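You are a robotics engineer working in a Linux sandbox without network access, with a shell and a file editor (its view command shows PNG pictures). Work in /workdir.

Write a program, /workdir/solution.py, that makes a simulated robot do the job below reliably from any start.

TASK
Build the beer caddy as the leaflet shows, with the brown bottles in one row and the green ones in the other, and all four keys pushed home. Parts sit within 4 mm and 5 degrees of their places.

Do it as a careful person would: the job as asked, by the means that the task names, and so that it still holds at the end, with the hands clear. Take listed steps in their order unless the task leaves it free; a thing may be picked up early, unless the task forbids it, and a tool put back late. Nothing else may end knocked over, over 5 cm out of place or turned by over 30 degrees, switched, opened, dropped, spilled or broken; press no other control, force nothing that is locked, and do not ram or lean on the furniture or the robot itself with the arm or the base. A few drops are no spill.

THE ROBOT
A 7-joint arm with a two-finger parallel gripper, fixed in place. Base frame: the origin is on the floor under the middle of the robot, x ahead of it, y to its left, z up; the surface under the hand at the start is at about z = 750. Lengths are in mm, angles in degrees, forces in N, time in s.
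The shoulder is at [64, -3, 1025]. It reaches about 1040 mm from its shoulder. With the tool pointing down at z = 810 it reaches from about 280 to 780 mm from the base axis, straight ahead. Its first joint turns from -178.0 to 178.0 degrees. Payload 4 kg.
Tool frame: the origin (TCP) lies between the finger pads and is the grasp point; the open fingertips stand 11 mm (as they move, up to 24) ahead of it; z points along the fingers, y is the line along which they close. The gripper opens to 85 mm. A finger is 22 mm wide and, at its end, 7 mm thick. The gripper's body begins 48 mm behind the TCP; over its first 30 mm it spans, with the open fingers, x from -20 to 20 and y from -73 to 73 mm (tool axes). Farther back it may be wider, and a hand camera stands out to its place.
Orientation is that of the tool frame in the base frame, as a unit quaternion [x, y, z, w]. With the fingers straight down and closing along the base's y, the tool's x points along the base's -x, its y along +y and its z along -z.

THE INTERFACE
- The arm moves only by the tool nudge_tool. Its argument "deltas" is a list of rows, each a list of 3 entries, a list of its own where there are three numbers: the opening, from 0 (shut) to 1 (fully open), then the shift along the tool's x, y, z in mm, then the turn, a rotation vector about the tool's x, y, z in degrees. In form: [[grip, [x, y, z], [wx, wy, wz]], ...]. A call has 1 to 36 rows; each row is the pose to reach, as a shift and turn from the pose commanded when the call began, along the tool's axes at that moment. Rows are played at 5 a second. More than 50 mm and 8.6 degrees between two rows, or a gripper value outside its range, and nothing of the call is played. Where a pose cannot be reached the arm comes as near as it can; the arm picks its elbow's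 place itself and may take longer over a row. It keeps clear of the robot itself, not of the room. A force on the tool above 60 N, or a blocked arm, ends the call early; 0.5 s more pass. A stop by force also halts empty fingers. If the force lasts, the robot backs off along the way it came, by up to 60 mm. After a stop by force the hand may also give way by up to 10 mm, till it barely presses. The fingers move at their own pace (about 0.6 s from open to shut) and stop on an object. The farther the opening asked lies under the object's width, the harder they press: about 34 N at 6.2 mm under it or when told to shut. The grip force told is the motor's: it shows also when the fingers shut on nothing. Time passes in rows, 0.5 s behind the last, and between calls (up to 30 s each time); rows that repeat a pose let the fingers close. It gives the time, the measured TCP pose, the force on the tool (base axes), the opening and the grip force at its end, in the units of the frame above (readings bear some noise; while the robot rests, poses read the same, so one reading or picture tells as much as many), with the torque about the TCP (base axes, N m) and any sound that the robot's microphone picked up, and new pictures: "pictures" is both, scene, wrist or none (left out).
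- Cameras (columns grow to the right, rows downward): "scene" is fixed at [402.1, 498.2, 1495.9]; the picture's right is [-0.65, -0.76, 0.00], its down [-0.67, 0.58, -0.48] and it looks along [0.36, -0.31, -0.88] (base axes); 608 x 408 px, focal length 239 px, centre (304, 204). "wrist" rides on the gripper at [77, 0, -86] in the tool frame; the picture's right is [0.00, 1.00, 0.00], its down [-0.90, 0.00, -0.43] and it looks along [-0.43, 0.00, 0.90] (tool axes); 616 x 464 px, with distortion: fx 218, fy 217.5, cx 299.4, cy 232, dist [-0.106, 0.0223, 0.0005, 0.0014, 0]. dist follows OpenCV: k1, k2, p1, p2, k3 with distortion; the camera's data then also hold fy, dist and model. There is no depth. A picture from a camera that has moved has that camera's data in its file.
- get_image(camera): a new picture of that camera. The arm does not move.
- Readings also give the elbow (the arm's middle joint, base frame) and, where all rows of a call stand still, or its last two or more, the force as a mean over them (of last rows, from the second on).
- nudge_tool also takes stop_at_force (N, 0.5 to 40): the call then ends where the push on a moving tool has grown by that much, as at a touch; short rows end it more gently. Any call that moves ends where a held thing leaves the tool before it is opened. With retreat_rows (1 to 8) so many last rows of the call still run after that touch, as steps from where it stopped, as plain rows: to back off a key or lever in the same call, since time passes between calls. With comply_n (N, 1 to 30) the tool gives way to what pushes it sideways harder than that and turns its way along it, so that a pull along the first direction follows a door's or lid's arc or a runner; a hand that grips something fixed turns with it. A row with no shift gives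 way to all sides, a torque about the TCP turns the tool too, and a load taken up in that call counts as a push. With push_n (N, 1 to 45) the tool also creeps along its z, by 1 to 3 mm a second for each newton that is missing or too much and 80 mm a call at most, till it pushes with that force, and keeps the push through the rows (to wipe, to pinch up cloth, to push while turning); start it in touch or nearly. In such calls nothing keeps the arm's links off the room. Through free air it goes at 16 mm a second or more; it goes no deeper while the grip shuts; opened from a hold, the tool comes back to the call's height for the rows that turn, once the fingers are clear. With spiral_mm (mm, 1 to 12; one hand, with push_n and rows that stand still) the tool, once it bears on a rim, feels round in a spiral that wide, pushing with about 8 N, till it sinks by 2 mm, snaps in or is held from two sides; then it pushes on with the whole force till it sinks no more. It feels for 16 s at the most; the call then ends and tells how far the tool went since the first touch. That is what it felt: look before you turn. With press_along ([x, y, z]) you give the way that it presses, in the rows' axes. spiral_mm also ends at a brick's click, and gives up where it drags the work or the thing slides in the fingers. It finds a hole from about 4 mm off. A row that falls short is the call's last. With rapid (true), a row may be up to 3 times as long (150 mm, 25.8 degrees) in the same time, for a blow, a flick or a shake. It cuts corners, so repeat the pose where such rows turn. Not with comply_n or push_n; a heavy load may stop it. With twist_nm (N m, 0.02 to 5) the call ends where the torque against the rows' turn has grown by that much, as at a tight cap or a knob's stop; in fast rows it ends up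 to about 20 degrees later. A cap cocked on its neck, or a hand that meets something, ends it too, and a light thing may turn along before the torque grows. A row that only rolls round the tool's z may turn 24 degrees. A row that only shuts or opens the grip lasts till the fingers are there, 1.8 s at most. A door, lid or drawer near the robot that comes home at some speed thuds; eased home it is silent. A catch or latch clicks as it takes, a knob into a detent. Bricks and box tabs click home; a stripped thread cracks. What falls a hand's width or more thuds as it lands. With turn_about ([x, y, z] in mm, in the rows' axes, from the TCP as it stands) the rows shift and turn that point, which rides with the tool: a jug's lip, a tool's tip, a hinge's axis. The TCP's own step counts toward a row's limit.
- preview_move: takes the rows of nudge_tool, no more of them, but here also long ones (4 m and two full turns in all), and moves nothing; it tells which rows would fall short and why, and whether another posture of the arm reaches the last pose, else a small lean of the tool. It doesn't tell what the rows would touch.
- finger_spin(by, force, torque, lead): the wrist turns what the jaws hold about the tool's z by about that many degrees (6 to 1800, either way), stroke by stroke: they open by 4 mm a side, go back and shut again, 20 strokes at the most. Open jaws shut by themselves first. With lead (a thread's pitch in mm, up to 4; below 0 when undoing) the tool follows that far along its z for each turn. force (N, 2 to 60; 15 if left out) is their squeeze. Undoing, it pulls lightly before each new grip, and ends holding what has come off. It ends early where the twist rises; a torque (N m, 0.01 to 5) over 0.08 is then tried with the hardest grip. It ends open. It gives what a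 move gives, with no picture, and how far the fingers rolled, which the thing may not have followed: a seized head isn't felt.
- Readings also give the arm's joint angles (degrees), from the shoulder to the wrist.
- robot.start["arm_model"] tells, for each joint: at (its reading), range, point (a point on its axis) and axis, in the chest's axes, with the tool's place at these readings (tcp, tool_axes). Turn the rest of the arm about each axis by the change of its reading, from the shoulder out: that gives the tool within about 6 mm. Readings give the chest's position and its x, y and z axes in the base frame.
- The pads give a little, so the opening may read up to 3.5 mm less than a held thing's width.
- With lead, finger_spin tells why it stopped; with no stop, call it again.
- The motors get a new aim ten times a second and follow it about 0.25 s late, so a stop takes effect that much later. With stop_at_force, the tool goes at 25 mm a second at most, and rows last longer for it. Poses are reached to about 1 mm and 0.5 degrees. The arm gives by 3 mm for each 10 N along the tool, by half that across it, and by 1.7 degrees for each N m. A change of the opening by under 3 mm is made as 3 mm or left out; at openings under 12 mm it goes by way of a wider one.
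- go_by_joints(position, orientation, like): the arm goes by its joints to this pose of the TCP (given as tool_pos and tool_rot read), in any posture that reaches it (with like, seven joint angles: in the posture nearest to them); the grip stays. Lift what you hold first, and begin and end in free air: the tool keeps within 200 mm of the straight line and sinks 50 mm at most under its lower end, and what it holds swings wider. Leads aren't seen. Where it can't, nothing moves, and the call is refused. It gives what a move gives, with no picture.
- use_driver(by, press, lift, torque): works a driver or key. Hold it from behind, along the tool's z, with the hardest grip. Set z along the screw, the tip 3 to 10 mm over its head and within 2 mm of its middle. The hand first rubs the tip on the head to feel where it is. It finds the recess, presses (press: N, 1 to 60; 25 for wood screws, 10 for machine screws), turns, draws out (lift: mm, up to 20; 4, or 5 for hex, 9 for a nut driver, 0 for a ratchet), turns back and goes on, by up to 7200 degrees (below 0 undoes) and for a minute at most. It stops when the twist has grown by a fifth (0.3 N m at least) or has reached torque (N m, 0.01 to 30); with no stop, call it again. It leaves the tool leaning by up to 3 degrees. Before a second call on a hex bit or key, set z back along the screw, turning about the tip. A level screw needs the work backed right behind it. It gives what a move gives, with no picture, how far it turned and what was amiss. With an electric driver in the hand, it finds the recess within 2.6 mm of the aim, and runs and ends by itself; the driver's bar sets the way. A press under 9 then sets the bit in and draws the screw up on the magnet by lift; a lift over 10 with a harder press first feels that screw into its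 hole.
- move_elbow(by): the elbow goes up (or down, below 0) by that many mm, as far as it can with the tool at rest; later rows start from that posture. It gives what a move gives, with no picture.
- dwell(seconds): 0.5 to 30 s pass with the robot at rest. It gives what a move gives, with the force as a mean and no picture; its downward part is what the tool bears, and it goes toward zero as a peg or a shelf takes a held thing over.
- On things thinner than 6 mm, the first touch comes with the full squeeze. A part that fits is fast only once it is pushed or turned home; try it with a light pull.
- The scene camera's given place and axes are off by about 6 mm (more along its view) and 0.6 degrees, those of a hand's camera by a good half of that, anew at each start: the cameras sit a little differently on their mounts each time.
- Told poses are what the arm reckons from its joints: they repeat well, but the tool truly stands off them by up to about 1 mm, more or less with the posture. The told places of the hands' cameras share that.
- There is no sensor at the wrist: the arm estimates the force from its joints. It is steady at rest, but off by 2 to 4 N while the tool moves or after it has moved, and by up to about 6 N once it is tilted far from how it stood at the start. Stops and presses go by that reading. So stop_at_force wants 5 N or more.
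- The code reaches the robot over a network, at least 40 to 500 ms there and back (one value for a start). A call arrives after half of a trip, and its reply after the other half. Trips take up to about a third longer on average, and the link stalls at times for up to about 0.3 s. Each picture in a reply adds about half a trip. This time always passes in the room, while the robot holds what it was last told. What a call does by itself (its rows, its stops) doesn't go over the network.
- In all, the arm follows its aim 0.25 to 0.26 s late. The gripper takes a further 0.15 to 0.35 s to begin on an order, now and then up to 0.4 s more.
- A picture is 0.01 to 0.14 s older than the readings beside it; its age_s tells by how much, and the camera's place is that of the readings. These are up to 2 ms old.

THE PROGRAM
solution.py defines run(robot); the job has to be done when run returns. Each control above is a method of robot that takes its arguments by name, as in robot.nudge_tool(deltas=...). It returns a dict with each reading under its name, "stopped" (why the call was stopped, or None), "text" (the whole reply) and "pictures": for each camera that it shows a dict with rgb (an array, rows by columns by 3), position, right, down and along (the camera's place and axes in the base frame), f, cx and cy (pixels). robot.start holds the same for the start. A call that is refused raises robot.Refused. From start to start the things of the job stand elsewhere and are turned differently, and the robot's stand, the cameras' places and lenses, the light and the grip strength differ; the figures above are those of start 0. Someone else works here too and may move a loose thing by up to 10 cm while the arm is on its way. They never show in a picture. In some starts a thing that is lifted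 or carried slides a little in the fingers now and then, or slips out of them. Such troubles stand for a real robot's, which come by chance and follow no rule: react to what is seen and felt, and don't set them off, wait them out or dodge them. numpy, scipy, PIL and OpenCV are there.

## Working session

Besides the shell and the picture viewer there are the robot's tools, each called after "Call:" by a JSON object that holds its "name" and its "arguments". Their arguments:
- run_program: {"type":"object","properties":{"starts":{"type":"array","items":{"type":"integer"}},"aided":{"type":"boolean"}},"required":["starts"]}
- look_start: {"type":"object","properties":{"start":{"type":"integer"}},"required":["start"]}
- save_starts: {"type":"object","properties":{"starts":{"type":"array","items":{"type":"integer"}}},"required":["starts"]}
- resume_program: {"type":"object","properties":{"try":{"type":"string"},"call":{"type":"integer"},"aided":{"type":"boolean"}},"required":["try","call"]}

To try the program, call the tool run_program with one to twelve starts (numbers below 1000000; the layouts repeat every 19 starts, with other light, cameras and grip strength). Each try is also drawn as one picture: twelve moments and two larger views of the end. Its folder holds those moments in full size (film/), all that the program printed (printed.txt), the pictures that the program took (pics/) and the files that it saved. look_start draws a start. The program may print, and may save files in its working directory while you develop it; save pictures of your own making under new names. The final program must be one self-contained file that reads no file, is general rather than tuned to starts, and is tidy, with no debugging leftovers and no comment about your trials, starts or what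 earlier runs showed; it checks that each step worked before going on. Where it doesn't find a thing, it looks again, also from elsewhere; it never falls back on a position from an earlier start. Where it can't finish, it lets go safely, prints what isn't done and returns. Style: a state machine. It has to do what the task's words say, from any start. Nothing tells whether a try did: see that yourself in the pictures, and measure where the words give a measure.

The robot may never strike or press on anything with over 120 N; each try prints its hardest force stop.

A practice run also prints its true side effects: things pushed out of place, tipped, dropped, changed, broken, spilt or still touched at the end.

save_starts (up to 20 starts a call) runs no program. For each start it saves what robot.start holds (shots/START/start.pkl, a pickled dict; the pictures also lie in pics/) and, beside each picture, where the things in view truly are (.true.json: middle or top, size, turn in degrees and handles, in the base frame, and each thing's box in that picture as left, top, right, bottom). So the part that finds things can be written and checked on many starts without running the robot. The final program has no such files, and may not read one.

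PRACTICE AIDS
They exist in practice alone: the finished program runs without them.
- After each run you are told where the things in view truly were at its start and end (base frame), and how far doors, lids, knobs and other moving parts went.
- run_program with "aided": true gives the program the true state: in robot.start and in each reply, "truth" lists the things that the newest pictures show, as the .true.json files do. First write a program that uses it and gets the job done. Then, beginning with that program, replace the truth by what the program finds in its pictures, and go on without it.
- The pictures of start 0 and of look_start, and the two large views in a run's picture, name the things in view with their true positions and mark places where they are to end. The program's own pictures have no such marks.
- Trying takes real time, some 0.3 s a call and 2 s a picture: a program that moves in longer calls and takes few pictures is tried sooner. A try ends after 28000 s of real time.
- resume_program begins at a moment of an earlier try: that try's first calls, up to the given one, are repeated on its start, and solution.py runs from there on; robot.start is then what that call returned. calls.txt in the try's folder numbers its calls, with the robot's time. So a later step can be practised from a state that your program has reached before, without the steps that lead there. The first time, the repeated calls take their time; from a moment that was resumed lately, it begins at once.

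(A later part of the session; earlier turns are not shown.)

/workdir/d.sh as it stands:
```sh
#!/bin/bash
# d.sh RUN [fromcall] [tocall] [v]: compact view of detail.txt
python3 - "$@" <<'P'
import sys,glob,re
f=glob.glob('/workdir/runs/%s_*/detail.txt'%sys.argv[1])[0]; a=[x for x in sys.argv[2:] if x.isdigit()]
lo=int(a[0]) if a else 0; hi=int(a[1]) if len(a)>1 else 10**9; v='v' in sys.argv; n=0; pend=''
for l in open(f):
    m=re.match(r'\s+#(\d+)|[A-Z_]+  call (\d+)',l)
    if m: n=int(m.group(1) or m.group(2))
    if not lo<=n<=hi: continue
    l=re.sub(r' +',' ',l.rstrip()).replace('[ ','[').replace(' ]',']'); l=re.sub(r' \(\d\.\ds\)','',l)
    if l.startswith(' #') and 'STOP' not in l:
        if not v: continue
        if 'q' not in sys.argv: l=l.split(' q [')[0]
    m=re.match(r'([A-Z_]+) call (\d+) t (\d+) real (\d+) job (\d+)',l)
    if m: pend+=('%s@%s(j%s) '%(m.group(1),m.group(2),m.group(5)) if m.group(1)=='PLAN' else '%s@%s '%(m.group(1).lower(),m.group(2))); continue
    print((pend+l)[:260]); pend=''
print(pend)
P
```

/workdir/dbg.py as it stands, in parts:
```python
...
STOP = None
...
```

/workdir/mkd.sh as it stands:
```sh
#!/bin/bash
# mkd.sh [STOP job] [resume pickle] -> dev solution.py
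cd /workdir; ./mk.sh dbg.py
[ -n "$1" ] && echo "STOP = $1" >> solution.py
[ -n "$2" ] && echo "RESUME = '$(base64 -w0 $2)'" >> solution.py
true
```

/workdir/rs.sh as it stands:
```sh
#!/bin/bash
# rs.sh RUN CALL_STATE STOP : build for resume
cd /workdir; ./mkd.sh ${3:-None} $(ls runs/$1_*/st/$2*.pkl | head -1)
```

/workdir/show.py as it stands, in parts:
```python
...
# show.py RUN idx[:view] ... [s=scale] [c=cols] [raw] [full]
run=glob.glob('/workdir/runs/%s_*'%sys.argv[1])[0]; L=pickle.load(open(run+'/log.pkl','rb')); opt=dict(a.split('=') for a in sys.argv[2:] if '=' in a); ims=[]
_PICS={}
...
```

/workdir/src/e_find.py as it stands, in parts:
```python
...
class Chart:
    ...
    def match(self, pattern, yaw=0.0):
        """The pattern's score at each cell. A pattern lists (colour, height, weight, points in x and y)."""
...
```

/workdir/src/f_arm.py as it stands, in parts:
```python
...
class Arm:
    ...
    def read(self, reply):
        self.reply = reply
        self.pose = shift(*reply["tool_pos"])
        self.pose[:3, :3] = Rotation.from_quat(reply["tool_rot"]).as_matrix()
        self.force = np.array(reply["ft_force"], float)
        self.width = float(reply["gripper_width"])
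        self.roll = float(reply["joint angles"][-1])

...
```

Call:
{"name": "run_program", "arguments": {"starts": [0,1,2,3], "aided": true}}

```text
start 0: the program ran to its end; ended at 0 s after 1 calls; force stops 0; side effects: none; picture: runs/016_start0/film.png
truly, at the start (base frame, mm): caddy floor middle [512.0, 131.0, 763.0], turned 25.0 degrees; caddy end middle [528.0, -338.0, 892.0], turned -95.0 degrees; caddy side middle [536.0, -250.0, 798.0], turned -5.0 degrees; short divider middle [468.0, -111.0, 788.0], turned -95.0 degrees; caddy end middle [532.0, -294.0, 892.0], turned -95.0 degrees; caddy side middle [540.0, -206.0, 798.0], turned -5.0 degrees; short divider middle [627.0, -125.0, 788.0], turned -95.0 degrees; long divider middle [544.0, -162.0, 790.0], turned -5.0 degrees; caddy handle middle [528.0, 377.0, 778.0], turned 1.0 degrees; wedge key middle [545.0, 341.0, 780.0], turned 67.0 degrees; wedge key middle [439.0, 284.0, 772.0], turned -126.0 degrees; wedge key middle [448.0, 329.0, 780.0], turned 47.0 degrees; wedge key middle [717.0, 402.0, 772.0], turned -33.0 degrees; amber ale bottle middle [447.0, 447.0, 853.0], turned -144.0 degrees; amber ale bottle middle [527.0, 446.0, 853.0], turned -89.0 degrees; amber ale bottle middle [632.0, 448.0, 853.0], turned -89.0 degrees
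truly, at the end (base frame, mm): caddy floor middle [512.0, 131.0, 763.0], turned 25.0 degrees; caddy end middle [528.0, -338.0, 892.0], turned -95.0 degrees; caddy side middle [536.0, -250.0, 798.0], turned -5.0 degrees; short divider middle [468.0, -111.0, 788.0], turned -95.0 degrees; caddy end middle [532.0, -294.0, 892.0], turned -95.0 degrees; caddy side middle [540.0, -206.0, 798.0], turned -5.0 degrees; short divider middle [627.0, -125.0, 788.0], turned -95.0 degrees; long divider middle [544.0, -162.0, 790.0], turned -5.0 degrees; caddy handle middle [528.0, 377.0, 778.0], turned 1.0 degrees; wedge key middle [545.0, 341.0, 780.0], turned 67.0 degrees; wedge key middle [439.0, 284.0, 772.0], turned -126.0 degrees; wedge key middle [448.0, 329.0, 780.0], turned 47.0 degrees; wedge key middle [717.0, 402.0, 772.0], turned -33.0 degrees; amber ale bottle middle [447.0, 447.0, 853.0], turned -144.0 degrees; amber ale bottle middle [527.0, 446.0, 853.0], turned -89.0 degrees; amber ale bottle middle [632.0, 448.0, 853.0], turned -89.0 degrees
Traceback (most recent call last):
  File "solution.py", line 2035, in run
    job = Job(_R[0]); job.run(job.rise)
  File "solution.py", line 1586, in __init__
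    self.arm, self.world, self.jobs = Arm(robot), World(), leaflet_jobs()
                                      ~~~^^^^^^^
  File "solution.py", line 1123, in __init__
    self.camera.place = inv(self.pose) @ self.view().told
                                         ~~~~~~~~~^^
  File "solution.py", line 1971, in _view
    if tr and job.world.site is not None:
              ^^^^^^^^^
AttributeError: 'NoneType' object has no attribute 'world'

start 1: the program ran to its end; ended at 0 s after 1 calls; force stops 0; side effects: none; picture: runs/016_start1/film.png
truly, at the start (base frame, mm): caddy floor middle [518.0, -25.0, 763.0], turned -30.0 degrees; caddy end middle [488.0, -414.0, 892.0], turned -85.0 degrees; caddy side middle [480.0, -327.0, 798.0], turned 5.0 degrees; short divider middle [390.0, -201.0, 788.0], turned -85.0 degrees; caddy end middle [484.0, -370.0, 892.0], turned -85.0 degrees; caddy side middle [477.0, -283.0, 798.0], turned 5.0 degrees; short divider middle [549.0, -188.0, 788.0], turned -85.0 degrees; long divider middle [473.0, -239.0, 790.0], turned 5.0 degrees; caddy handle middle [502.0, 276.0, 778.0], turned -1.0 degrees; wedge key middle [573.0, 316.0, 780.0], turned 153.0 degrees; wedge key middle [335.0, 255.0, 772.0], turned 88.0 degrees; wedge key middle [572.0, 163.0, 757.0], turned -53.0 degrees; wedge key middle [621.0, 170.0, 772.0], turned -37.0 degrees; amber ale bottle middle [407.0, 338.0, 853.0], turned -73.0 degrees; amber ale bottle middle [503.0, 345.0, 853.0], turned -91.0 degrees; amber ale bottle middle [639.0, 344.0, 853.0], turned 72.0 degrees
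truly, at the end (base frame, mm): caddy floor middle [518.0, -25.0, 763.0], turned -30.0 degrees; caddy end middle [488.0, -414.0, 892.0], turned -85.0 degrees; caddy side middle [480.0, -327.0, 798.0], turned 5.0 degrees; short divider middle [390.0, -201.0, 788.0], turned -85.0 degrees; caddy end middle [484.0, -370.0, 892.0], turned -85.0 degrees; caddy side middle [477.0, -283.0, 798.0], turned 5.0 degrees; short divider middle [549.0, -188.0, 788.0], turned -85.0 degrees; long divider middle [473.0, -239.0, 790.0], turned 5.0 degrees; caddy handle middle [502.0, 276.0, 778.0], turned -1.0 degrees; wedge key middle [573.0, 316.0, 780.0], turned 153.0 degrees; wedge key middle [335.0, 255.0, 772.0], turned 88.0 degrees; wedge key middle [572.0, 163.0, 757.0], turned -53.0 degrees; wedge key middle [621.0, 170.0, 772.0], turned -37.0 degrees; amber ale bottle middle [407.0, 338.0, 853.0], turned -73.0 degrees; amber ale bottle middle [503.0, 345.0, 853.0], turned -91.0 degrees; amber ale bottle middle [639.0, 344.0, 853.0], turned 72.0 degrees
Traceback (most recent call last):
  File "solution.py", line 2035, in run
    job = Job(_R[0]); job.run(job.rise)
  File "solution.py", line 1586, in __init__
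    self.arm, self.world, self.jobs = Arm(robot), World(), leaflet_jobs()
                                      ~~~^^^^^^^
  File "solution.py", line 1123, in __init__
    self.camera.place = inv(self.pose) @ self.view().told
                                         ~~~~~~~~~^^
  File "solution.py", line 1971, in _view
    if tr and job.world.site is not None:
              ^^^^^^^^^
AttributeError: 'NoneType' object has no attribute 'world'

start 2: the program ran to its end; ended at 1 s after 1 calls; force stops 0; side effects: none; picture: runs/016_start2/film.png
truly, at the start (base frame, mm): caddy floor middle [513.0, -92.0, 763.0], turned 36.0 degrees; caddy end middle [506.0, -487.0, 892.0], turned -88.0 degrees; caddy side middle [502.0, -399.0, 798.0], turned 2.0 degrees; short divider middle [418.0, -270.0, 788.0], turned -88.0 degrees; caddy end middle [504.0, -443.0, 892.0], turned -88.0 degrees; caddy side middle [501.0, -355.0, 798.0], turned 2.0 degrees; short divider middle [578.0, -265.0, 788.0], turned -88.0 degrees; long divider middle [499.0, -311.0, 790.0], turned 2.0 degrees; caddy handle middle [480.0, 221.0, 778.0], turned 0.0 degrees; wedge key middle [564.0, 116.0, 761.0], turned 20.0 degrees; wedge key middle [398.0, 186.0, 780.0], turned 94.0 degrees; wedge key middle [520.0, 167.0, 782.0], turned -90.0 degrees; wedge key middle [637.0, 116.0, 772.0], turned 5.0 degrees; amber ale bottle middle [375.0, 290.0, 853.0], turned -90.0 degrees; amber ale bottle middle [480.0, 290.0, 853.0], turned -90.0 degrees; amber ale bottle middle [762.0, 296.0, 777.0], turned 84.0 degrees
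truly, at the end (base frame, mm): caddy floor middle [513.0, -92.0, 763.0], turned 36.0 degrees; caddy end middle [506.0, -487.0, 892.0], turned -88.0 degrees; caddy side middle [502.0, -399.0, 798.0], turned 2.0 degrees; short divider middle [418.0, -270.0, 788.0], turned -88.0 degrees; caddy end middle [504.0, -443.0, 892.0], turned -88.0 degrees; caddy side middle [501.0, -355.0, 798.0], turned 2.0 degrees; short divider middle [578.0, -265.0, 788.0], turned -88.0 degrees; long divider middle [499.0, -311.0, 790.0], turned 2.0 degrees; caddy handle middle [480.0, 221.0, 778.0], turned 0.0 degrees; wedge key middle [564.0, 116.0, 761.0], turned 20.0 degrees; wedge key middle [398.0, 186.0, 780.0], turned 94.0 degrees; wedge key middle [520.0, 167.0, 782.0], turned -90.0 degrees; wedge key middle [637.0, 116.0, 772.0], turned 5.0 degrees; amber ale bottle middle [375.0, 290.0, 853.0], turned -90.0 degrees; amber ale bottle middle [480.0, 290.0, 853.0], turned -90.0 degrees; amber ale bottle middle [762.0, 296.0, 777.0], turned 84.0 degrees
Traceback (most recent call last):
  File "solution.py", line 2035, in run
    job = Job(_R[0]); job.run(job.rise)
  File "solution.py", line 1586, in __init__
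    self.arm, self.world, self.jobs = Arm(robot), World(), leaflet_jobs()
                                      ~~~^^^^^^^
  File "solution.py", line 1123, in __init__
    self.camera.place = inv(self.pose) @ self.view().told
                                         ~~~~~~~~~^^
  File "solution.py", line 1971, in _view
    if tr and job.world.site is not None:
              ^^^^^^^^^
AttributeError: 'NoneType' object has no attribute 'world'

start 3: the program ran to its end; ended at 0 s after 1 calls; force stops 0; side effects: none; picture: runs/016_start3/film.png
truly, at the start (base frame, mm): caddy floor middle [611.0, 6.0, 763.0], turned -172.0 degrees; caddy end middle [563.0, -405.0, 892.0], turned -96.0 degrees; caddy side middle [571.0, -318.0, 798.0], turned -6.0 degrees; short divider middle [505.0, -178.0, 788.0], turned -96.0 degrees; caddy end middle [567.0, -361.0, 892.0], turned -96.0 degrees; caddy side middle [576.0, -274.0, 798.0], turned -6.0 degrees; short divider middle [664.0, -194.0, 788.0], turned -96.0 degrees; long divider middle [580.0, -230.0, 790.0], turned -6.0 degrees; caddy handle middle [580.0, 279.0, 778.0], turned -2.0 degrees; wedge key middle [588.0, 206.0, 780.0], turned -179.0 degrees; wedge key middle [483.0, 160.0, 757.0], turned 117.0 degrees; wedge key middle [659.0, 200.0, 769.0], turned 72.0 degrees; wedge key middle [732.0, 197.0, 780.0], turned -82.0 degrees; amber ale bottle middle [478.0, 352.0, 853.0], turned -92.0 degrees; amber ale bottle middle [604.0, 338.0, 853.0], turned -96.0 degrees; amber ale bottle middle [704.0, 352.0, 853.0], turned -39.0 degrees
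truly, at the end (base frame, mm): caddy floor middle [611.0, 6.0, 763.0], turned -172.0 degrees; caddy end middle [563.0, -405.0, 892.0], turned -96.0 degrees; caddy side middle [571.0, -318.0, 798.0], turned -6.0 degrees; short divider middle [505.0, -178.0, 788.0], turned -96.0 degrees; caddy end middle [567.0, -361.0, 892.0], turned -96.0 degrees; caddy side middle [576.0, -274.0, 798.0], turned -6.0 degrees; short divider middle [664.0, -194.0, 788.0], turned -96.0 degrees; long divider middle [580.0, -230.0, 790.0], turned -6.0 degrees; caddy handle middle [580.0, 279.0, 778.0], turned -2.0 degrees; wedge key middle [588.0, 206.0, 780.0], turned -179.0 degrees; wedge key middle [483.0, 160.0, 757.0], turned 117.0 degrees; wedge key middle [659.0, 200.0, 769.0], turned 72.0 degrees; wedge key middle [732.0, 197.0, 780.0], turned -82.0 degrees; amber ale bottle middle [478.0, 352.0, 853.0], turned -92.0 degrees; amber ale bottle middle [604.0, 338.0, 853.0], turned -96.0 degrees; amber ale bottle middle [704.0, 352.0, 853.0], turned -39.0 degrees
Traceback (most recent call last):
  File "solution.py", line 2035, in run
    job = Job(_R[0]); job.run(job.rise)
  File "solution.py", line 1586, in __init__
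    self.arm, self.world, self.jobs = Arm(robot), World(), leaflet_jobs()
                                      ~~~^^^^^^^
  File "solution.py", line 1123, in __init__
    self.camera.place = inv(self.pose) @ self.view().told
                                         ~~~~~~~~~^^
  File "solution.py", line 1971, in _view
    if tr and job.world.site is not None:
              ^^^^^^^^^
AttributeError: 'NoneType' object has no attribute 'world'
```

```bash
cd /workdir; ls runs | tail -5; for r in 016 017 018 019; do ls -d runs/${r}_* 2>/dev/null; done
```

```text
015_start5
016_start0
016_start1
016_start2
016_start3
runs/016_start0
runs/016_start1
runs/016_start2
runs/016_start3
```

```bash
cd /workdir && sed -i 's/if tr and job.world.site is not None:/if tr and job and job.world.site is not None:/' dbg.py && python3 - <<'E'
s=open('d.sh').read()
s=s.replace("glob.glob('/workdir/runs/%s_*/detail.txt'%sys.argv[1])[0]","glob.glob('/workdir/runs/%s/detail.txt'%(sys.argv[1].replace('.','_start') if '.' in sys.argv[1] else sys.argv[1]+'_*'))[0]")
open('d.sh','w').write(s)
s=open('show.py').read()
s=s.replace("glob.glob('/workdir/runs/%s_*'%sys.argv[1])[0]","glob.glob('/workdir/runs/%s'%(sys.argv[1].replace('.','_start') if '.' in sys.argv[1] else sys.argv[1]+'_*'))[0]")
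open('show.py','w').write(s)
open('rs.sh','w').write('''#!/bin/bash
# rs.sh RUN[.start] CALL_STATE STOP : build for resume
cd /workdir; r=${1/./_start}; [[ $1 == *.* ]] || r="$1_*"; ./mkd.sh ${3:-None} $(ls runs/$r/st/$2*.pkl | head -1)
''')
E
cat > t.sh <<'E'
#!/bin/bash
# t.sh RUN : only the troubles of each start of a run
cd /workdir; for d in $(ls -d runs/$1_* | sort -V); do s=${d##*start}; echo "== $1.$s $(tail -1 $d/printed.txt | cut -c1-200)"; ./d.sh $1.$s | awk '/PLAN@/{match($0,/PLAN@[0-9]+\(j[0-9]+\)/); j=substr($0,RSTART,RLENGTH); p=$0; sub(/.*plan /,"",p); shown=0} /TROUBLE|UNEXPECTED|STOP|Traceback/{if(!shown){print j, substr(p,1,75); shown=1}; print "     " substr($0,1,150)}' | head -${2:-25}; done
E
chmod +x t.sh; ./mkd.sh
```

```text
2040 solution.py
```

Call:
{"name": "run_program", "arguments": {"starts": [0,1,2,3], "aided": true}}

```text
start 0: the program ran to its end; ended at 1282 s after 625 calls; force stops 0; side effects: none; picture: runs/017_start0/film.png
truly, at the start (base frame, mm): caddy floor middle [512.0, 131.0, 763.0], turned 25.0 degrees; caddy end middle [528.0, -338.0, 892.0], turned -95.0 degrees; caddy side middle [536.0, -250.0, 798.0], turned -5.0 degrees; short divider middle [468.0, -111.0, 788.0], turned -95.0 degrees; caddy end middle [532.0, -294.0, 892.0], turned -95.0 degrees; caddy side middle [540.0, -206.0, 798.0], turned -5.0 degrees; short divider middle [627.0, -125.0, 788.0], turned -95.0 degrees; long divider middle [544.0, -162.0, 790.0], turned -5.0 degrees; caddy handle middle [528.0, 377.0, 778.0], turned 1.0 degrees; wedge key middle [545.0, 341.0, 780.0], turned 67.0 degrees; wedge key middle [439.0, 284.0, 772.0], turned -126.0 degrees; wedge key middle [448.0, 329.0, 780.0], turned 47.0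 degrees; wedge key middle [717.0, 402.0, 772.0], turned -33.0 degrees; amber ale bottle middle [447.0, 447.0, 853.0], turned -144.0 degrees; amber ale bottle middle [527.0, 446.0, 853.0], turned -89.0 degrees; amber ale bottle middle [632.0, 448.0, 853.0], turned -89.0 degrees
truly, at the end (base frame, mm): caddy floor middle [471.0, 102.0, 763.0], turned 90.0 degrees; caddy end middle [470.0, 204.0, 884.0], turned -90.0 degrees; caddy side middle [403.0, 101.0, 825.0], turned 90.0 degrees; caddy end middle [470.0, -1.0, 884.0], turned -90.0 degrees; caddy side middle [538.0, 102.0, 825.0], turned 90.0 degrees; long divider middle [471.0, 103.0, 803.0], turned -90.0 degrees; caddy handle middle [470.0, 101.0, 996.0], turned 90.0 degrees; wedge key middle [471.0, -15.0, 1004.0], turned -90.0 degrees; wedge key middle [454.0, 287.0, 761.0], turned -89.0 degrees; wedge key middle [470.0, -14.0, 776.0], turned -90.0 degrees; wedge key middle [470.0, 217.0, 776.0], turned 90.0 degrees; amber ale bottle middle [505.0, 37.0, 871.0], turned -174.0 degrees; amber ale bottle middle [504.0, 169.0, 871.0], turned -44.0 degrees; amber ale bottle middle [504.0, 102.0, 871.0], turned -59.0 degrees; pale ale bottle middle [438.0, 34.0, 871.0], turned 168.0 degrees; pale ale bottle middle [437.0, 168.0, 871.0], turned -107.0 degrees
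Trouble: the part does not go in
Trouble: the part does not go in
Trouble: no way to take a key
Trouble: no way to take a key
Trouble: no way to take a key
Trouble: no way to take a key
Trouble: no way to take a key
Trouble: no way to take a key
Trouble: no way to take a key
Trouble: no way to take a key
Trouble: no way to take a key
Not done: handle key
END job 17 calls 625 t 1282 real 1318

start 1: the program ran to its end; ended at 1025 s after 478 calls; force stops 0; side effects: caddy amber1 is still touched; picture: runs/017_start1/film.png
truly, at the start (base frame, mm): caddy floor middle [518.0, -25.0, 763.0], turned -30.0 degrees; caddy end middle [488.0, -414.0, 892.0], turned -85.0 degrees; caddy side middle [480.0, -327.0, 798.0], turned 5.0 degrees; short divider middle [390.0, -201.0, 788.0], turned -85.0 degrees; caddy end middle [484.0, -370.0, 892.0], turned -85.0 degrees; caddy side middle [477.0, -283.0, 798.0], turned 5.0 degrees; short divider middle [549.0, -188.0, 788.0], turned -85.0 degrees; long divider middle [473.0, -239.0, 790.0], turned 5.0 degrees; caddy handle middle [502.0, 276.0, 778.0], turned -1.0 degrees; wedge key middle [573.0, 316.0, 780.0], turned 153.0 degrees; wedge key middle [335.0, 255.0, 772.0], turned 88.0 degrees; wedge key middle [572.0, 163.0, 757.0], turned -53.0 degrees; wedge key middle [621.0, 170.0, 772.0], turned -37.0 degrees; amber ale bottle middle [407.0, 338.0, 853.0], turned -73.0 degrees; amber ale bottle middle [503.0, 345.0, 853.0], turned -91.0 degrees; amber ale bottle middle [639.0, 344.0, 853.0], turned 72.0 degrees
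truly, at the end (base frame, mm): caddy floor middle [419.0, 13.0, 763.0], turned 89.0 degrees; caddy end middle [421.0, 116.0, 884.0], turned 89.0 degrees; caddy side middle [352.0, 15.0, 825.0], turned 89.0 degrees; short divider middle [420.0, 45.0, 806.0], turned -96.0 degrees; caddy end middle [417.0, -89.0, 884.0], turned 89.0 degrees; caddy side middle [487.0, 12.0, 825.0], turned 89.0 degrees; caddy handle middle [502.0, 276.0, 778.0], turned -1.0 degrees; wedge key middle [573.0, 316.0, 780.0], turned 153.0 degrees; wedge key middle [421.0, 129.0, 776.0], turned 89.0 degrees; wedge key middle [572.0, 163.0, 757.0], turned -53.0 degrees; wedge key middle [418.0, -103.0, 776.0], turned -91.0 degrees; amber ale bottle middle [450.0, -55.0, 871.0], turned -119.0 degrees; amber ale bottle middle [503.0, 357.0, 888.0], turned -90.0 degrees; amber ale bottle middle [639.0, 344.0, 853.0], turned 72.0 degrees; pale ale bottle middle [400.0, 434.0, 853.0], turned -91.0 degrees; pale ale bottle middle [532.0, 447.0, 853.0], turned 6.0 degrees
Trouble: the fingers missed the floor
Trouble: the part does not go in
Trouble: the part is stuck
Trouble: the part does not go in
Trouble: the part does not go in
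Trouble: the part does not go in
Trouble: the part does not go in
Trouble: the part does not go in
Trouble: the part does not go in
Trouble: the part does not go in
Trouble: the part does not go in
Not done: brown bottle, brown bottle, green bottle, green bottle, green bottle, handle, handle key, handle key
END job 10 calls 478 t 1025 real 1080

start 2: the program ran to its end; ended at 529 s after 250 calls; force stops 0; side effects: none; picture: runs/017_start2/film.png
truly, at the start (base frame, mm): caddy floor middle [513.0, -92.0, 763.0], turned 36.0 degrees; caddy end middle [506.0, -487.0, 892.0], turned -88.0 degrees; caddy side middle [502.0, -399.0, 798.0], turned 2.0 degrees; short divider middle [418.0, -270.0, 788.0], turned -88.0 degrees; caddy end middle [504.0, -443.0, 892.0], turned -88.0 degrees; caddy side middle [501.0, -355.0, 798.0], turned 2.0 degrees; short divider middle [578.0, -265.0, 788.0], turned -88.0 degrees; long divider middle [499.0, -311.0, 790.0], turned 2.0 degrees; caddy handle middle [480.0, 221.0, 778.0], turned 0.0 degrees; wedge key middle [564.0, 116.0, 761.0], turned 20.0 degrees; wedge key middle [398.0, 186.0, 780.0], turned 94.0 degrees; wedge key middle [520.0, 167.0, 782.0], turned -90.0 degrees; wedge key middle [637.0, 116.0, 772.0], turned 5.0 degrees; amber ale bottle middle [375.0, 290.0, 853.0], turned -90.0 degrees; amber ale bottle middle [480.0, 290.0, 853.0], turned -90.0 degrees; amber ale bottle middle [762.0, 296.0, 777.0], turned 84.0 degrees
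truly, at the end (base frame, mm): caddy floor middle [445.0, -81.0, 764.0], turned -90.0 degrees; caddy end middle [438.0, -43.0, 785.0], turned -88.0 degrees; caddy side middle [502.0, -399.0, 798.0], turned 2.0 degrees; short divider middle [418.0, -270.0, 788.0], turned -88.0 degrees; caddy end middle [428.0, 165.0, 803.0], turned -89.0 degrees; caddy side middle [501.0, -355.0, 798.0], turned 2.0 degrees; short divider middle [578.0, -265.0, 788.0], turned -88.0 degrees; long divider middle [499.0, -311.0, 790.0], turned 2.0 degrees; caddy handle middle [480.0, 221.0, 778.0], turned 0.0 degrees; wedge key middle [564.0, 116.0, 761.0], turned 20.0 degrees; wedge key middle [520.0, 168.0, 782.0], turned -92.0 degrees; wedge key middle [637.0, 116.0, 772.0], turned 5.0 degrees; amber ale bottle middle [371.0, 290.0, 854.0], turned -93.0 degrees; amber ale bottle middle [481.0, 290.0, 853.0], turned -89.0 degrees; amber ale bottle middle [762.0, 296.0, 777.0], turned 84.0 degrees; pale ale bottle middle [395.0, 397.0, 853.0], turned 105.0 degrees
Trouble: the arm was stopped on its way
Trouble: the hand touched something
Trouble: the hand touched something
Trouble: no way to take a end
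Trouble: no way to take a end
Trouble: no way to take a end
Trouble: no way to take a end
Trouble: no way to take a end
Trouble: no way to take a end
Trouble: no way to take a end
Trouble: no way to take a end
Not done: end, floor key, floor key, side, side, long divider, short divider, short divider, brown bottle, brown bottle, brown bottle, green bottle, green bottle, green bottle, handle, handle key, handle key
END job 1 calls 250 t 529 real 539

start 3: the program ran to its end; ended at 1050 s after 475 calls; force stops 0; side effects: none; picture: runs/017_start3/film.png
truly, at the start (base frame, mm): caddy floor middle [611.0, 6.0, 763.0], turned -172.0 degrees; caddy end middle [563.0, -405.0, 892.0], turned -96.0 degrees; caddy side middle [571.0, -318.0, 798.0], turned -6.0 degrees; short divider middle [505.0, -178.0, 788.0], turned -96.0 degrees; caddy end middle [567.0, -361.0, 892.0], turned -96.0 degrees; caddy side middle [576.0, -274.0, 798.0], turned -6.0 degrees; short divider middle [664.0, -194.0, 788.0], turned -96.0 degrees; long divider middle [580.0, -230.0, 790.0], turned -6.0 degrees; caddy handle middle [580.0, 279.0, 778.0], turned -2.0 degrees; wedge key middle [588.0, 206.0, 780.0], turned -179.0 degrees; wedge key middle [483.0, 160.0, 757.0], turned 117.0 degrees; wedge key middle [659.0, 200.0, 769.0], turned 72.0 degrees; wedge key middle [732.0, 197.0, 780.0], turned -82.0 degrees; amber ale bottle middle [478.0, 352.0, 853.0], turned -92.0 degrees; amber ale bottle middle [604.0, 338.0, 853.0], turned -96.0 degrees; amber ale bottle middle [704.0, 352.0, 853.0], turned -39.0 degrees
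truly, at the end (base frame, mm): caddy floor middle [545.0, 18.0, 763.0], turned -100.0 degrees; caddy end middle [563.0, 117.0, 884.0], turned -100.0 degrees; caddy side middle [479.0, 29.0, 825.0], turned 80.0 degrees; short divider middle [540.0, -14.0, 806.0], turned -100.0 degrees; caddy end middle [527.0, -83.0, 884.0], turned -100.0 degrees; caddy side middle [612.0, 5.0, 825.0], turned 80.0 degrees; short divider middle [551.0, 51.0, 806.0], turned -102.0 degrees; long divider middle [545.0, 18.0, 803.0], turned -100.0 degrees; caddy handle middle [545.0, 18.0, 996.0], turned 80.0 degrees; wedge key middle [566.0, 132.0, 776.0], turned 80.0 degrees; wedge key middle [525.0, -96.0, 1004.0], turned -100.0 degrees; wedge key middle [566.0, 132.0, 1004.0], turned 80.0 degrees; amber ale bottle middle [566.0, -54.0, 871.0], turned 79.0 degrees; amber ale bottle middle [590.0, 77.0, 871.0], turned -106.0 degrees; amber ale bottle middle [577.0, 12.0, 871.0], turned -20.0 degrees; pale ale bottle middle [500.0, -40.0, 871.0], turned 144.0 degrees
END job 18 calls 475 t 1050 real 1068
```

```bash
cd /workdir; ./t.sh 017
```

```text
== 017.0 END job 17 calls 625 t 1282 real 1318
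PLAN@60(j1) end: end at [529.2 -337.9 892.] tilt 0 g0 -> [-102. 0. 0.]
     carry@66 align@69  UNEXPECTED wedge key [454.0, 287.0, 761.0] yaw -89.0 tilt 84 off 19
PLAN@151(j3) floor key: key at [679.6 -0.3 772.] tilt 0 g8 -> [-115.4 0. 4.]
     inspect@151  UNEXPECTED caddy end [470.0, 204.0, 884.0] yaw -90.0 tilt 0 off 5
PLAN@375(j14) green bottle: green bottle at [665.9 533.9 853.5] tilt 0 g6 -> [0. -33. 26.
     insert@384  #395 STOP stopped in row 10: the force on the tool changed by as much [-0.9 0.8 -4.]
      #398 STOP stopped in row 10: the force on the tool changed by as much [-1.7 2. -1.6]
     TROUBLE the part does not go in
     insert@403  #408 STOP stopped in row 10: the force on the tool changed by as much [-0.6 0.1 -1.9]
      #411 STOP stopped in row 9: the force on the tool changed by as much a [-0.9 -1.2 -1.2]
      #414 STOP stopped in row 10: the force on the tool changed by as much [0.1 0.2 -1.8]
      #417 STOP stopped in row 9: the force on the tool changed by as much a [-1.2 -0.6 -1.6]
     TROUBLE the part does not go in
     insert@422  #427 STOP stopped in row 10: the force on the tool changed by as much [-2.4 -0.1 -0.6]
      #430 STOP stopped in row 9: the force on the tool changed by as much a [-0.6 -0.2 -0.8]
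      #433 STOP stopped in row 10: the force on the tool changed by as much [-1.6 1.5 -0.6]
PLAN@488(j17) None
     TROUBLE no way to take a key
PLAN@505(j17) None
     TROUBLE no way to take a key
PLAN@522(j17) None
     TROUBLE no way to take a key
PLAN@539(j17) None
     TROUBLE no way to take a key
PLAN@556(j17) None
== 017.1 END job 10 calls 478 t 1025 real 1080
PLAN@26(j0) set down the floor: floor at [518. -24.8 763.] tilt 0 g0 -> [420. 11. 750.]
     inspect@26 pick@26  UNEXPECTED caddy floor [472.0, 4.0, 763.0] yaw -30.0 tilt 0 off 54
     TROUBLE the fingers missed the floor
PLAN@210(j6) long divider: long divider at [473.6 -239.2 790.5] tilt 0 g7 -> [0. 0. 21.]
     carry@216 align@218  UNEXPECTED long divider [420.0, 14.0, 813.0] yaw -90.0 tilt 3 off 5
     insert@219 TROUBLE the part does not go in
PLAN@246(j7) short divider: short divider at [549.8 -188.9 788.] tilt 0 g0 -> [34. 0. 36
     carry@252 align@254  UNEXPECTED short divider [421.0, -16.0, 900.0] yaw -90.0 tilt 5 off 4
PLAN@303(j10) brown bottle: brown bottle at [503.1 344.1 853.5] tilt 0 g0 -> [-65.6 33. 2
     carry@309 align@311  UNEXPECTED amber ale bottle [457.0, 65.0, 960.0] yaw 89.0 tilt 10 off 20
     insert@317  #321 STOP stopped in row 4: the force on the tool changed by as much a [0. 1.3 -1.4]
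     TROUBLE the part is stuck
     recover@321 carry@323 align@325  UNEXPECTED amber ale bottle [455.0, 61.0, 961.0] yaw 89.0 tilt 12 off 20
     insert@326  #334 STOP stopped in row 8: the force on the tool changed by as much a [0.6 1.5 -1.6]
      #337 STOP stopped in row 10: the force on the tool changed by as much [-0.8 2.4 -0.1]
      #340 STOP stopped in row 10: the force on the tool changed by as much [-0.5 0.9 -0.3]
     TROUBLE the part does not go in
     recover@341 carry@343 align@345  UNEXPECTED amber ale bottle [452.0, 59.0, 962.0] yaw 89.0 tilt 14 off 21
     insert@346  #351 STOP stopped in row 10: the force on the tool changed by as much [-0.9 2.1 -0.5]
      #354 STOP stopped in row 10: the force on the tool changed by as much [0.4 1.4 0.1]
      #357 STOP stopped in row 10: the force on the tool changed by as much [-0.8 0.6 0.7]
      #360 STOP stopped in row 10: the force on the tool changed by as much [-0.9 1.6 -0.9]
     TROUBLE the part does not go in
     recover@361 carry@363 align@366  UNEXPECTED amber ale bottle [505.0, 364.0, 879.0] yaw -90.0 tilt 14 off 20
     insert@367 TROUBLE the part does not go in
== 017.2 END job 1 calls 250 t 529 real 539
PLAN@26(j0) set down the floor: floor at [512.3 -90.4 763.] tilt 0 g0 -> [445. -51. 750
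     carry@32  #33 STOP stopped in row 7: the held thing left the tool; the commande {'heard': 'thud'} [0.1 -1. 0.3]
     TROUBLE the arm was stopped on its way
     recover@33 survey@35  UNEXPECTED caddy floor [538.0, -92.0, 763.0] yaw 18.0 tilt 0 off 26
PLAN@51(j0) set down the floor: floor at [537.8 -90.4 763.] tilt 0 g0 -> [445. -51. 750
     carry@57 align@59  UNEXPECTED caddy floor [445.0, -53.0, 774.0] yaw -90.0 tilt 4 off 7
PLAN@66(j0) end: end at [504.1 -442.1 892.] tilt 0 g16 -> [102. 0. 0.]
     carry@72 align@74  UNEXPECTED caddy end [434.0, 99.0, 893.0] yaw -90.0 tilt 6 off 10
     insert@75  #76 STOP stopped in row 4: the force on the tool changed by as much a [0.7 -0.7 0.9]
     TROUBLE the hand touched something
     recover@76 carry@77 align@79  UNEXPECTED caddy end [434.0, 100.0, 894.0] yaw -90.0 tilt 7 off 10
      UNEXPECTED caddy floor [445.0, -91.0, 763.0] yaw -90.0 tilt 0 off 39
      UNEXPECTED caddy end [437.0, 49.0, 891.0] yaw -90.0 tilt 5 off 12
     release@87 verify@89  UNEXPECTED caddy floor [446.0, -93.0, 763.0] yaw -90.0 tilt 0 off 42
      UNEXPECTED caddy end [427.0, 50.0, 884.0] yaw -90.0 tilt 0 off 19
PLAN@90(j1) end: end at [505.8 -486. 892.] tilt 0 g4 -> [-102. 0. 0.]
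     carry@96 align@98  UNEXPECTED caddy floor [446.0, -103.0, 796.0] yaw -90.0 tilt 21 off 60
      UNEXPECTED caddy end [447.0, -212.0, 903.0] yaw -89.0 tilt 3 off 4
      UNEXPECTED caddy floor [445.0, -85.0, 781.0] yaw -90.0 tilt 11 off 39
      UNEXPECTED caddy end [446.0, -172.0, 905.0] yaw -88.0 tilt 12 off 27
      UNEXPECTED caddy end [427.0, 149.0, 846.0] yaw -90.0 tilt 47 off 82
     release@111  #113 STOP stopped in row 1: the held thing left the tool; the commande [0.2 -1.4 -0.2]
     TROUBLE the hand touched something
     recover@113 survey@114  UNEXPECTED caddy floor [445.0, -81.0, 764.0] yaw -90.0 tilt 1 off 32
      UNEXPECTED caddy end [438.0, -43.0, 785.0] yaw -88.0 tilt 89 off 23
== 017.3 END job 18 calls 475 t 1050 real 1068
PLAN@383(j16) handle key: key at [679.5 -99.6 757.] tilt 90 g22 -> [115.4 0. 232.]
      #392 STOP {'the forearm leant on something, up to 12 N': ''} [-1.1 -0.1 -0.4]
      #393 STOP {'the forearm leant on something, up to 10 N': ''} [-1.5 0. 0.]
      #394 STOP {'the forearm leant on something, up to 9 N': ''} [-0.8 -0.3 -0.7]
      UNEXPECTED caddy handle [545.0, 17.0, 996.0] yaw 80.0 tilt 0 off 5
```

```bash
cd /workdir && for s in 0 1 2 3; do echo == $s; ./d.sh 017.$s | grep -E "hold pic" | sed -E 's/.*(\[[0-9]+\]) hold pic ([0-9]+) xzp (\[[^]]*\]).*sh ([0-9.]+) n ([0-9]+) (T[^|]*).*/\1 \2 \3 \4 \5 \6/' | python3 -c "
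import sys,re
for l in sys.stdin:
    m=re.search(r'T-est \[(.*?)\].*tilt (\d+)/([\d.]+)',l)
    if m:
        v=[float(x) for x in m.group(1).split()]
        if max(map(abs,v))>2 or abs(float(m.group(2))-float(m.group(3)))>1.6: print(l.rstrip())
"; done; ./d.sh 017.2 26 78 v | cut -c1-170
```

```text
== 0
== 1
[39] 219 [0.6 1.2 -0.2] 0.72 71 T-est [2.6 0.4 -3.7] yaw 0.2 tilt 3/0.2
[43] 255 [1.3 -0.3 0.3] 0.97 64 T-est [0.5 0.2 -4.] yaw 0.5 tilt 5/2.5
[52] 312 [-0.2 0.1 -0.2] 0.14 9 T-est [12.7 1.9 -15.2] yaw - tilt 10/1.2
[53] 314 [0.2 0.7 -0.3] 0.20 13 T-est [13.8 1.9 -14.3] yaw - tilt 10/1.0
[54] 316 [0.3 -0.1 0.2] 0.30 19 T-est [15.5 2.3 -14.] yaw - tilt 10/0.8
[55] 326 [-0.1 0.1 -0.] 0.37 24 T-est [18. 1. -8.4] yaw - tilt 12/0.3
[56] 346 [-0.1 0. -0.1] 0.34 22 T-est [19.3 -0.7 -7.4] yaw - tilt 14/0.2
[57] 367 [-0.1 -0.1 -0.] 0.09 9 T-est [18.8 -1.9 -6.7] yaw - tilt 14/0.1
[58] 386 [-0. -0. -0.] 0.10 10 T-est [17.8 -1. -7.6] yaw - tilt 13/0.2
[59] 405 [-1.2 -1.4 -0.1] 0.09 9 T-est [14.2 0.2 -10.3] yaw - tilt 11/0.2
[60] 424 [-1.1 -0.9 0.] 0.12 11 T-est [11. 0.3 -11.] yaw - tilt 10/0.0
[61] 443 [-0.2 -0.1 -0.] 0.12 11 T-est [11.1 -0.4 -10.9] yaw - tilt 10/0.1
[62] 462 [-0.1 0. -0.1] 0.15 14 T-est [11.8 0.4 -10.4] yaw - tilt 10/0.2
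== 2
[12] 60 [-1.1 -0.7 0.] 0.71 80 T-est [-2.6 -0.1 -7.9] yaw 0.2 tilt 4/0.1
[14] 75 [-1.6 -0. -0.8] 0.64 119 T-est [6.9 1.8 -1.1] yaw -0.1 tilt 6/0.9
[15] 80 [-0.6 0.6 -1.] 0.62 115 T-est [6.8 0.9 0.3] yaw -0.4 tilt 7/1.1
[16] 87 [-0.7 -0.2 -0.8] 0.66 123 T-est [5.5 0.8 8.5] yaw -0.1 tilt 5/1.0
[19] 99 [-0.6 -0.9 -0.3] 0.74 130 T-est [0.1 2.1 1.7] yaw -0.4 tilt 2/1.9
[22] 111 [-0.2 -0.1 -0.1] 0.22 47 T-est [-1.1 18.4 20.2] yaw -0.1 tilt 12/1.8
== 3
[25] 136 [-0.8 -0.2 -0.] 0.59 29 T-est [-0.4 0.4 0.2] yaw -0.7 tilt 2/0.2
[68] 401 [-0.6 0. -0.] 0.85 40 T-est [2.2 0.6 0.1] yaw 0.3 tilt 0/0.2
PLAN@26(j0)  plan set down the floor: floor at [512.3 -90.4 763.] tilt 0 g0 -> [445. -51. 750.]
inspect@26 pick@26  #27 rows 8 sf None p [607.9 -22.1 829.] F [-0.5 0.4 1.3] w 85.2
 [5] refit pic 28 floor d [-0.3 0. 0.] sh 0.98 n 328 T-est [-0.2 -1.9 0.] yaw 0.2 tilt 0/0.0
 #29 rows 2 sf None p [607.6 -22.3 829.3] F [-0.5 0.2 1.2] w 76.5
 #30 rows 8 sf 10 p [606.5 -21.9 779.1] F [0.2 -1.4 1.4] w 76.5
 #31 rows 1 sf None p [606.8 -21.9 779.6] F [0.2 -1. 0.7] w 60.0
 #32 rows 7 sf 25 p [607.4 -21.5 824.7] F [-0.2 -1.3 -2.3] w 60.0
carry@32  #33 rows 28 sf None p [607.2 -21.3 1053.3] F [0.1 -1. 0.3] w 7.2
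 #33 STOP stopped in row 7: the held thing left the tool; the commande {'heard': 'thud'} [0.1 -1. 0.3]
TROUBLE the arm was stopped on its way
recover@33  #34 rows 1 sf None p [607.2 -21.6 1053.8] F [-0.1 -0.8 0.7] w 76.5
 #35 rows 4 sf 30 p [607.3 -21.3 1068.5] F [0.5 -1. -1.] w 76.5
survey@35  #36 rows 9 sf None p [429.4 -280. 1130.3] F [0.6 0. 0.5] w 76.5
 UNEXPECTED caddy floor [538.0, -92.0, 763.0] yaw 18.0 tilt 0 off 26
 #38 rows 9 sf None p [449.8 0.5 1129.8] F [1.4 -0.8 0.3] w 76.5
 #40 rows 10 sf None p [430.3 329.9 1130.2] F [1.8 -0.8 0.1] w 76.5
 #42 rows 5 sf None p [431. 469.8 1110.6] F [-0.9 -1.1 0.2] w 76.5
 #44 rows 12 sf None p [540.5 329.5 1080.3] F [-0.4 -0.9 1.3] w 76.5
 #46 rows 8 sf None p [600.2 59.9 1079.2] F [0.6 -0.4 -0.4] w 76.5
 #48 rows 11 sf None p [469.8 180.4 1130.5] F [0.3 -2. -0.5] w 76.5
 #50 rows 10 sf None p [469.8 -150.2 1129.9] F [-0.4 -0.4 0.7] w 76.5
 [6] key pic 51 score 0.81 at [563.1 117.1 761.] z [0. 100. 0.] T-est [0.4 -0. 1.3] yaw -0.1 tilt 90/90.0
 [7] key pic 51 score 0.96 at [519.3 169.1 782.] z [0. 0. 100.] T-est [-2.1 -0.7 0.] yaw 0.1 tilt 0/0.0
 [8] key pic 51 score 0.87 at [636.4 117.9 772.] z [0. 0. 100.] T-est [0.4 -2. 0.] yaw -1.1 tilt 0/0.0
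 [9] key pic 51 score 0.96 at [397.1 187.6 780.] z [0. 0. 100.] T-est [-1.7 -0.7 0.] yaw -2.7 tilt 0/0.0
 [10] stock pic 51 ['handl 479,222 t0', 'short 417,-269 t0', 'short 577,-263 t0', 'long 499,-310 t0', 'side 500,-354 t0', 'side 502,-398 t0', 'end 504,-442 t0', 'end 505,
PLAN@51(j0)  plan set down the floor: floor at [537.8 -90.4 763.] tilt 0 g0 -> [445. -51. 750.]
inspect@51 pick@51  #52 rows 24 sf None p [648.5 -54.3 828.5] F [0.8 -0.4 -0.4] w 76.5
 [11] refit pic 53 floor d [-0.3 0.2 -0.1] sh 0.97 n 308 T-est [-0.1 -1.9 0.] yaw 0.2 tilt 0/0.0
 #54 rows 2 sf None p [648.7 -54.3 829.] F [0.9 -0.3 -0.3] w 76.5
 #55 rows 8 sf 10 p [648.2 -54.5 779.4] F [2. -0.1 1.6] w 75.9
 #56 rows 1 sf None p [648.6 -54.7 779.8] F [2.1 -0.2 4.1] w 60.0
 #57 rows 7 sf 25 p [648.2 -54.3 823.9] F [1.1 -0.4 -2.2] w 60.0
carry@57  #58 rows 27 sf None p [445.2 -167.7 825.6] F [2. -0.6 -0.9] w 60.0
 #59 rows 4 sf None p [444.7 -168.2 797.9] F [0.9 -0.8 -2.] w 60.0
align@59  UNEXPECTED caddy floor [445.0, -53.0, 774.0] yaw -90.0 tilt 4 off 7
 [12] hold pic 60 xzp [-1.1 -0.7 0.] sd [0.6 1. 0.7] cad [0. 0. 0. 0. 0.] sh 0.71 n 80 T-est [-2.6 -0.1 -7.9] yaw 0.2 tilt 4/0.1 | T-est [-76.7 63.7 11.]
insert@60  #61 rows 5 sf None p [445.5 -168.4 785.7] F [-0.7 -1.5 0.6] w 60.0
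 #62 rows 2 sf 12.0 p [444.9 -168.5 782.9] F [-0.3 -1.1 0.4] w 60.0
 #63 rows 3 sf 19.0 p [445. -168.4 779.6] F [0. -0.6 7.5] w 60.0
 touch beyond -0.5
 #64 rows 2 sf None p [444.6 -168.5 779.5] F [0.2 0.1 0.5] w 60.0
release@64  #65 rows 1 sf None p [444.7 -168.6 779.5] F [0.8 -1. 0.7] w 76.5
 #66 rows 8 sf 15 p [444.9 -167.9 829.7] F [0.3 -1.3 -1.5] w 76.5
PLAN@66(j0)  plan end: end at [504.1 -442.1 892.] tilt 0 g16 -> [102. 0. 0.]
inspect@66 pick@66  #67 rows 21 sf None p [479.3 -442. 1068.6] F [-0.5 -2.2 1.] w 76.5
 [13] refit pic 68 end d [0.3 0.3 0.1] sh 0.89 n 193 T-est [-0.5 -1.2 0.] yaw -0.3 tilt 0/0.0
 #69 rows 2 sf None p [479.7 -441.8 1067.6] F [-0.3 -2.2 1.1] w 27.9
 #70 rows 8 sf 10 p [490. -442.8 1018.3] F [-0.1 -0.9 1.5] w 27.9
 #71 rows 1 sf None p [490. -442.9 1018.7] F [-0.1 -0.9 1.9] w 12.0
 #72 rows 7 sf 25 p [489.9 -442.4 1063.3] F [0. -1. -2.8] w 12.0
carry@72  #73 rows 32 sf None p [431.1 114.5 1054.6] F [-0.5 -1.1 -1.7] w 12.0
 #74 rows 5 sf None p [430.1 100.7 1021.2] F [0.9 -0.9 0.] w 12.0
align@74  UNEXPECTED caddy end [434.0, 99.0, 893.0] yaw -90.0 tilt 6 off 10
 [14] hold pic 75 xzp [-1.6 -0. -0.8] sd [0.7 0.8 0.3] cad [-0.5 0.2 0.4 0. 0.] sh 0.64 n 119 T-est [6.9 1.8 -1.1] yaw -0.1 tilt 6/0.9 | T-est [-1.5 -0.5 -0.4]
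insert@75  #76 rows 4 sf 12.0 p [431.3 96.5 1020.3] F [0.7 -0.7 0.9] w 12.0
 #76 STOP stopped in row 4: the force on the tool changed by as much a [0.7 -0.7 0.9]
TROUBLE the hand touched something
recover@76  #77 rows 14 sf 30 p [431.9 113.3 1056.4] F [1.6 -2.9 -1.9] w 12.0
carry@77  #78 rows 2 sf None p [431.7 113.1 1056.3] F [1.6 -1.6 -1.2] w 12.0
```

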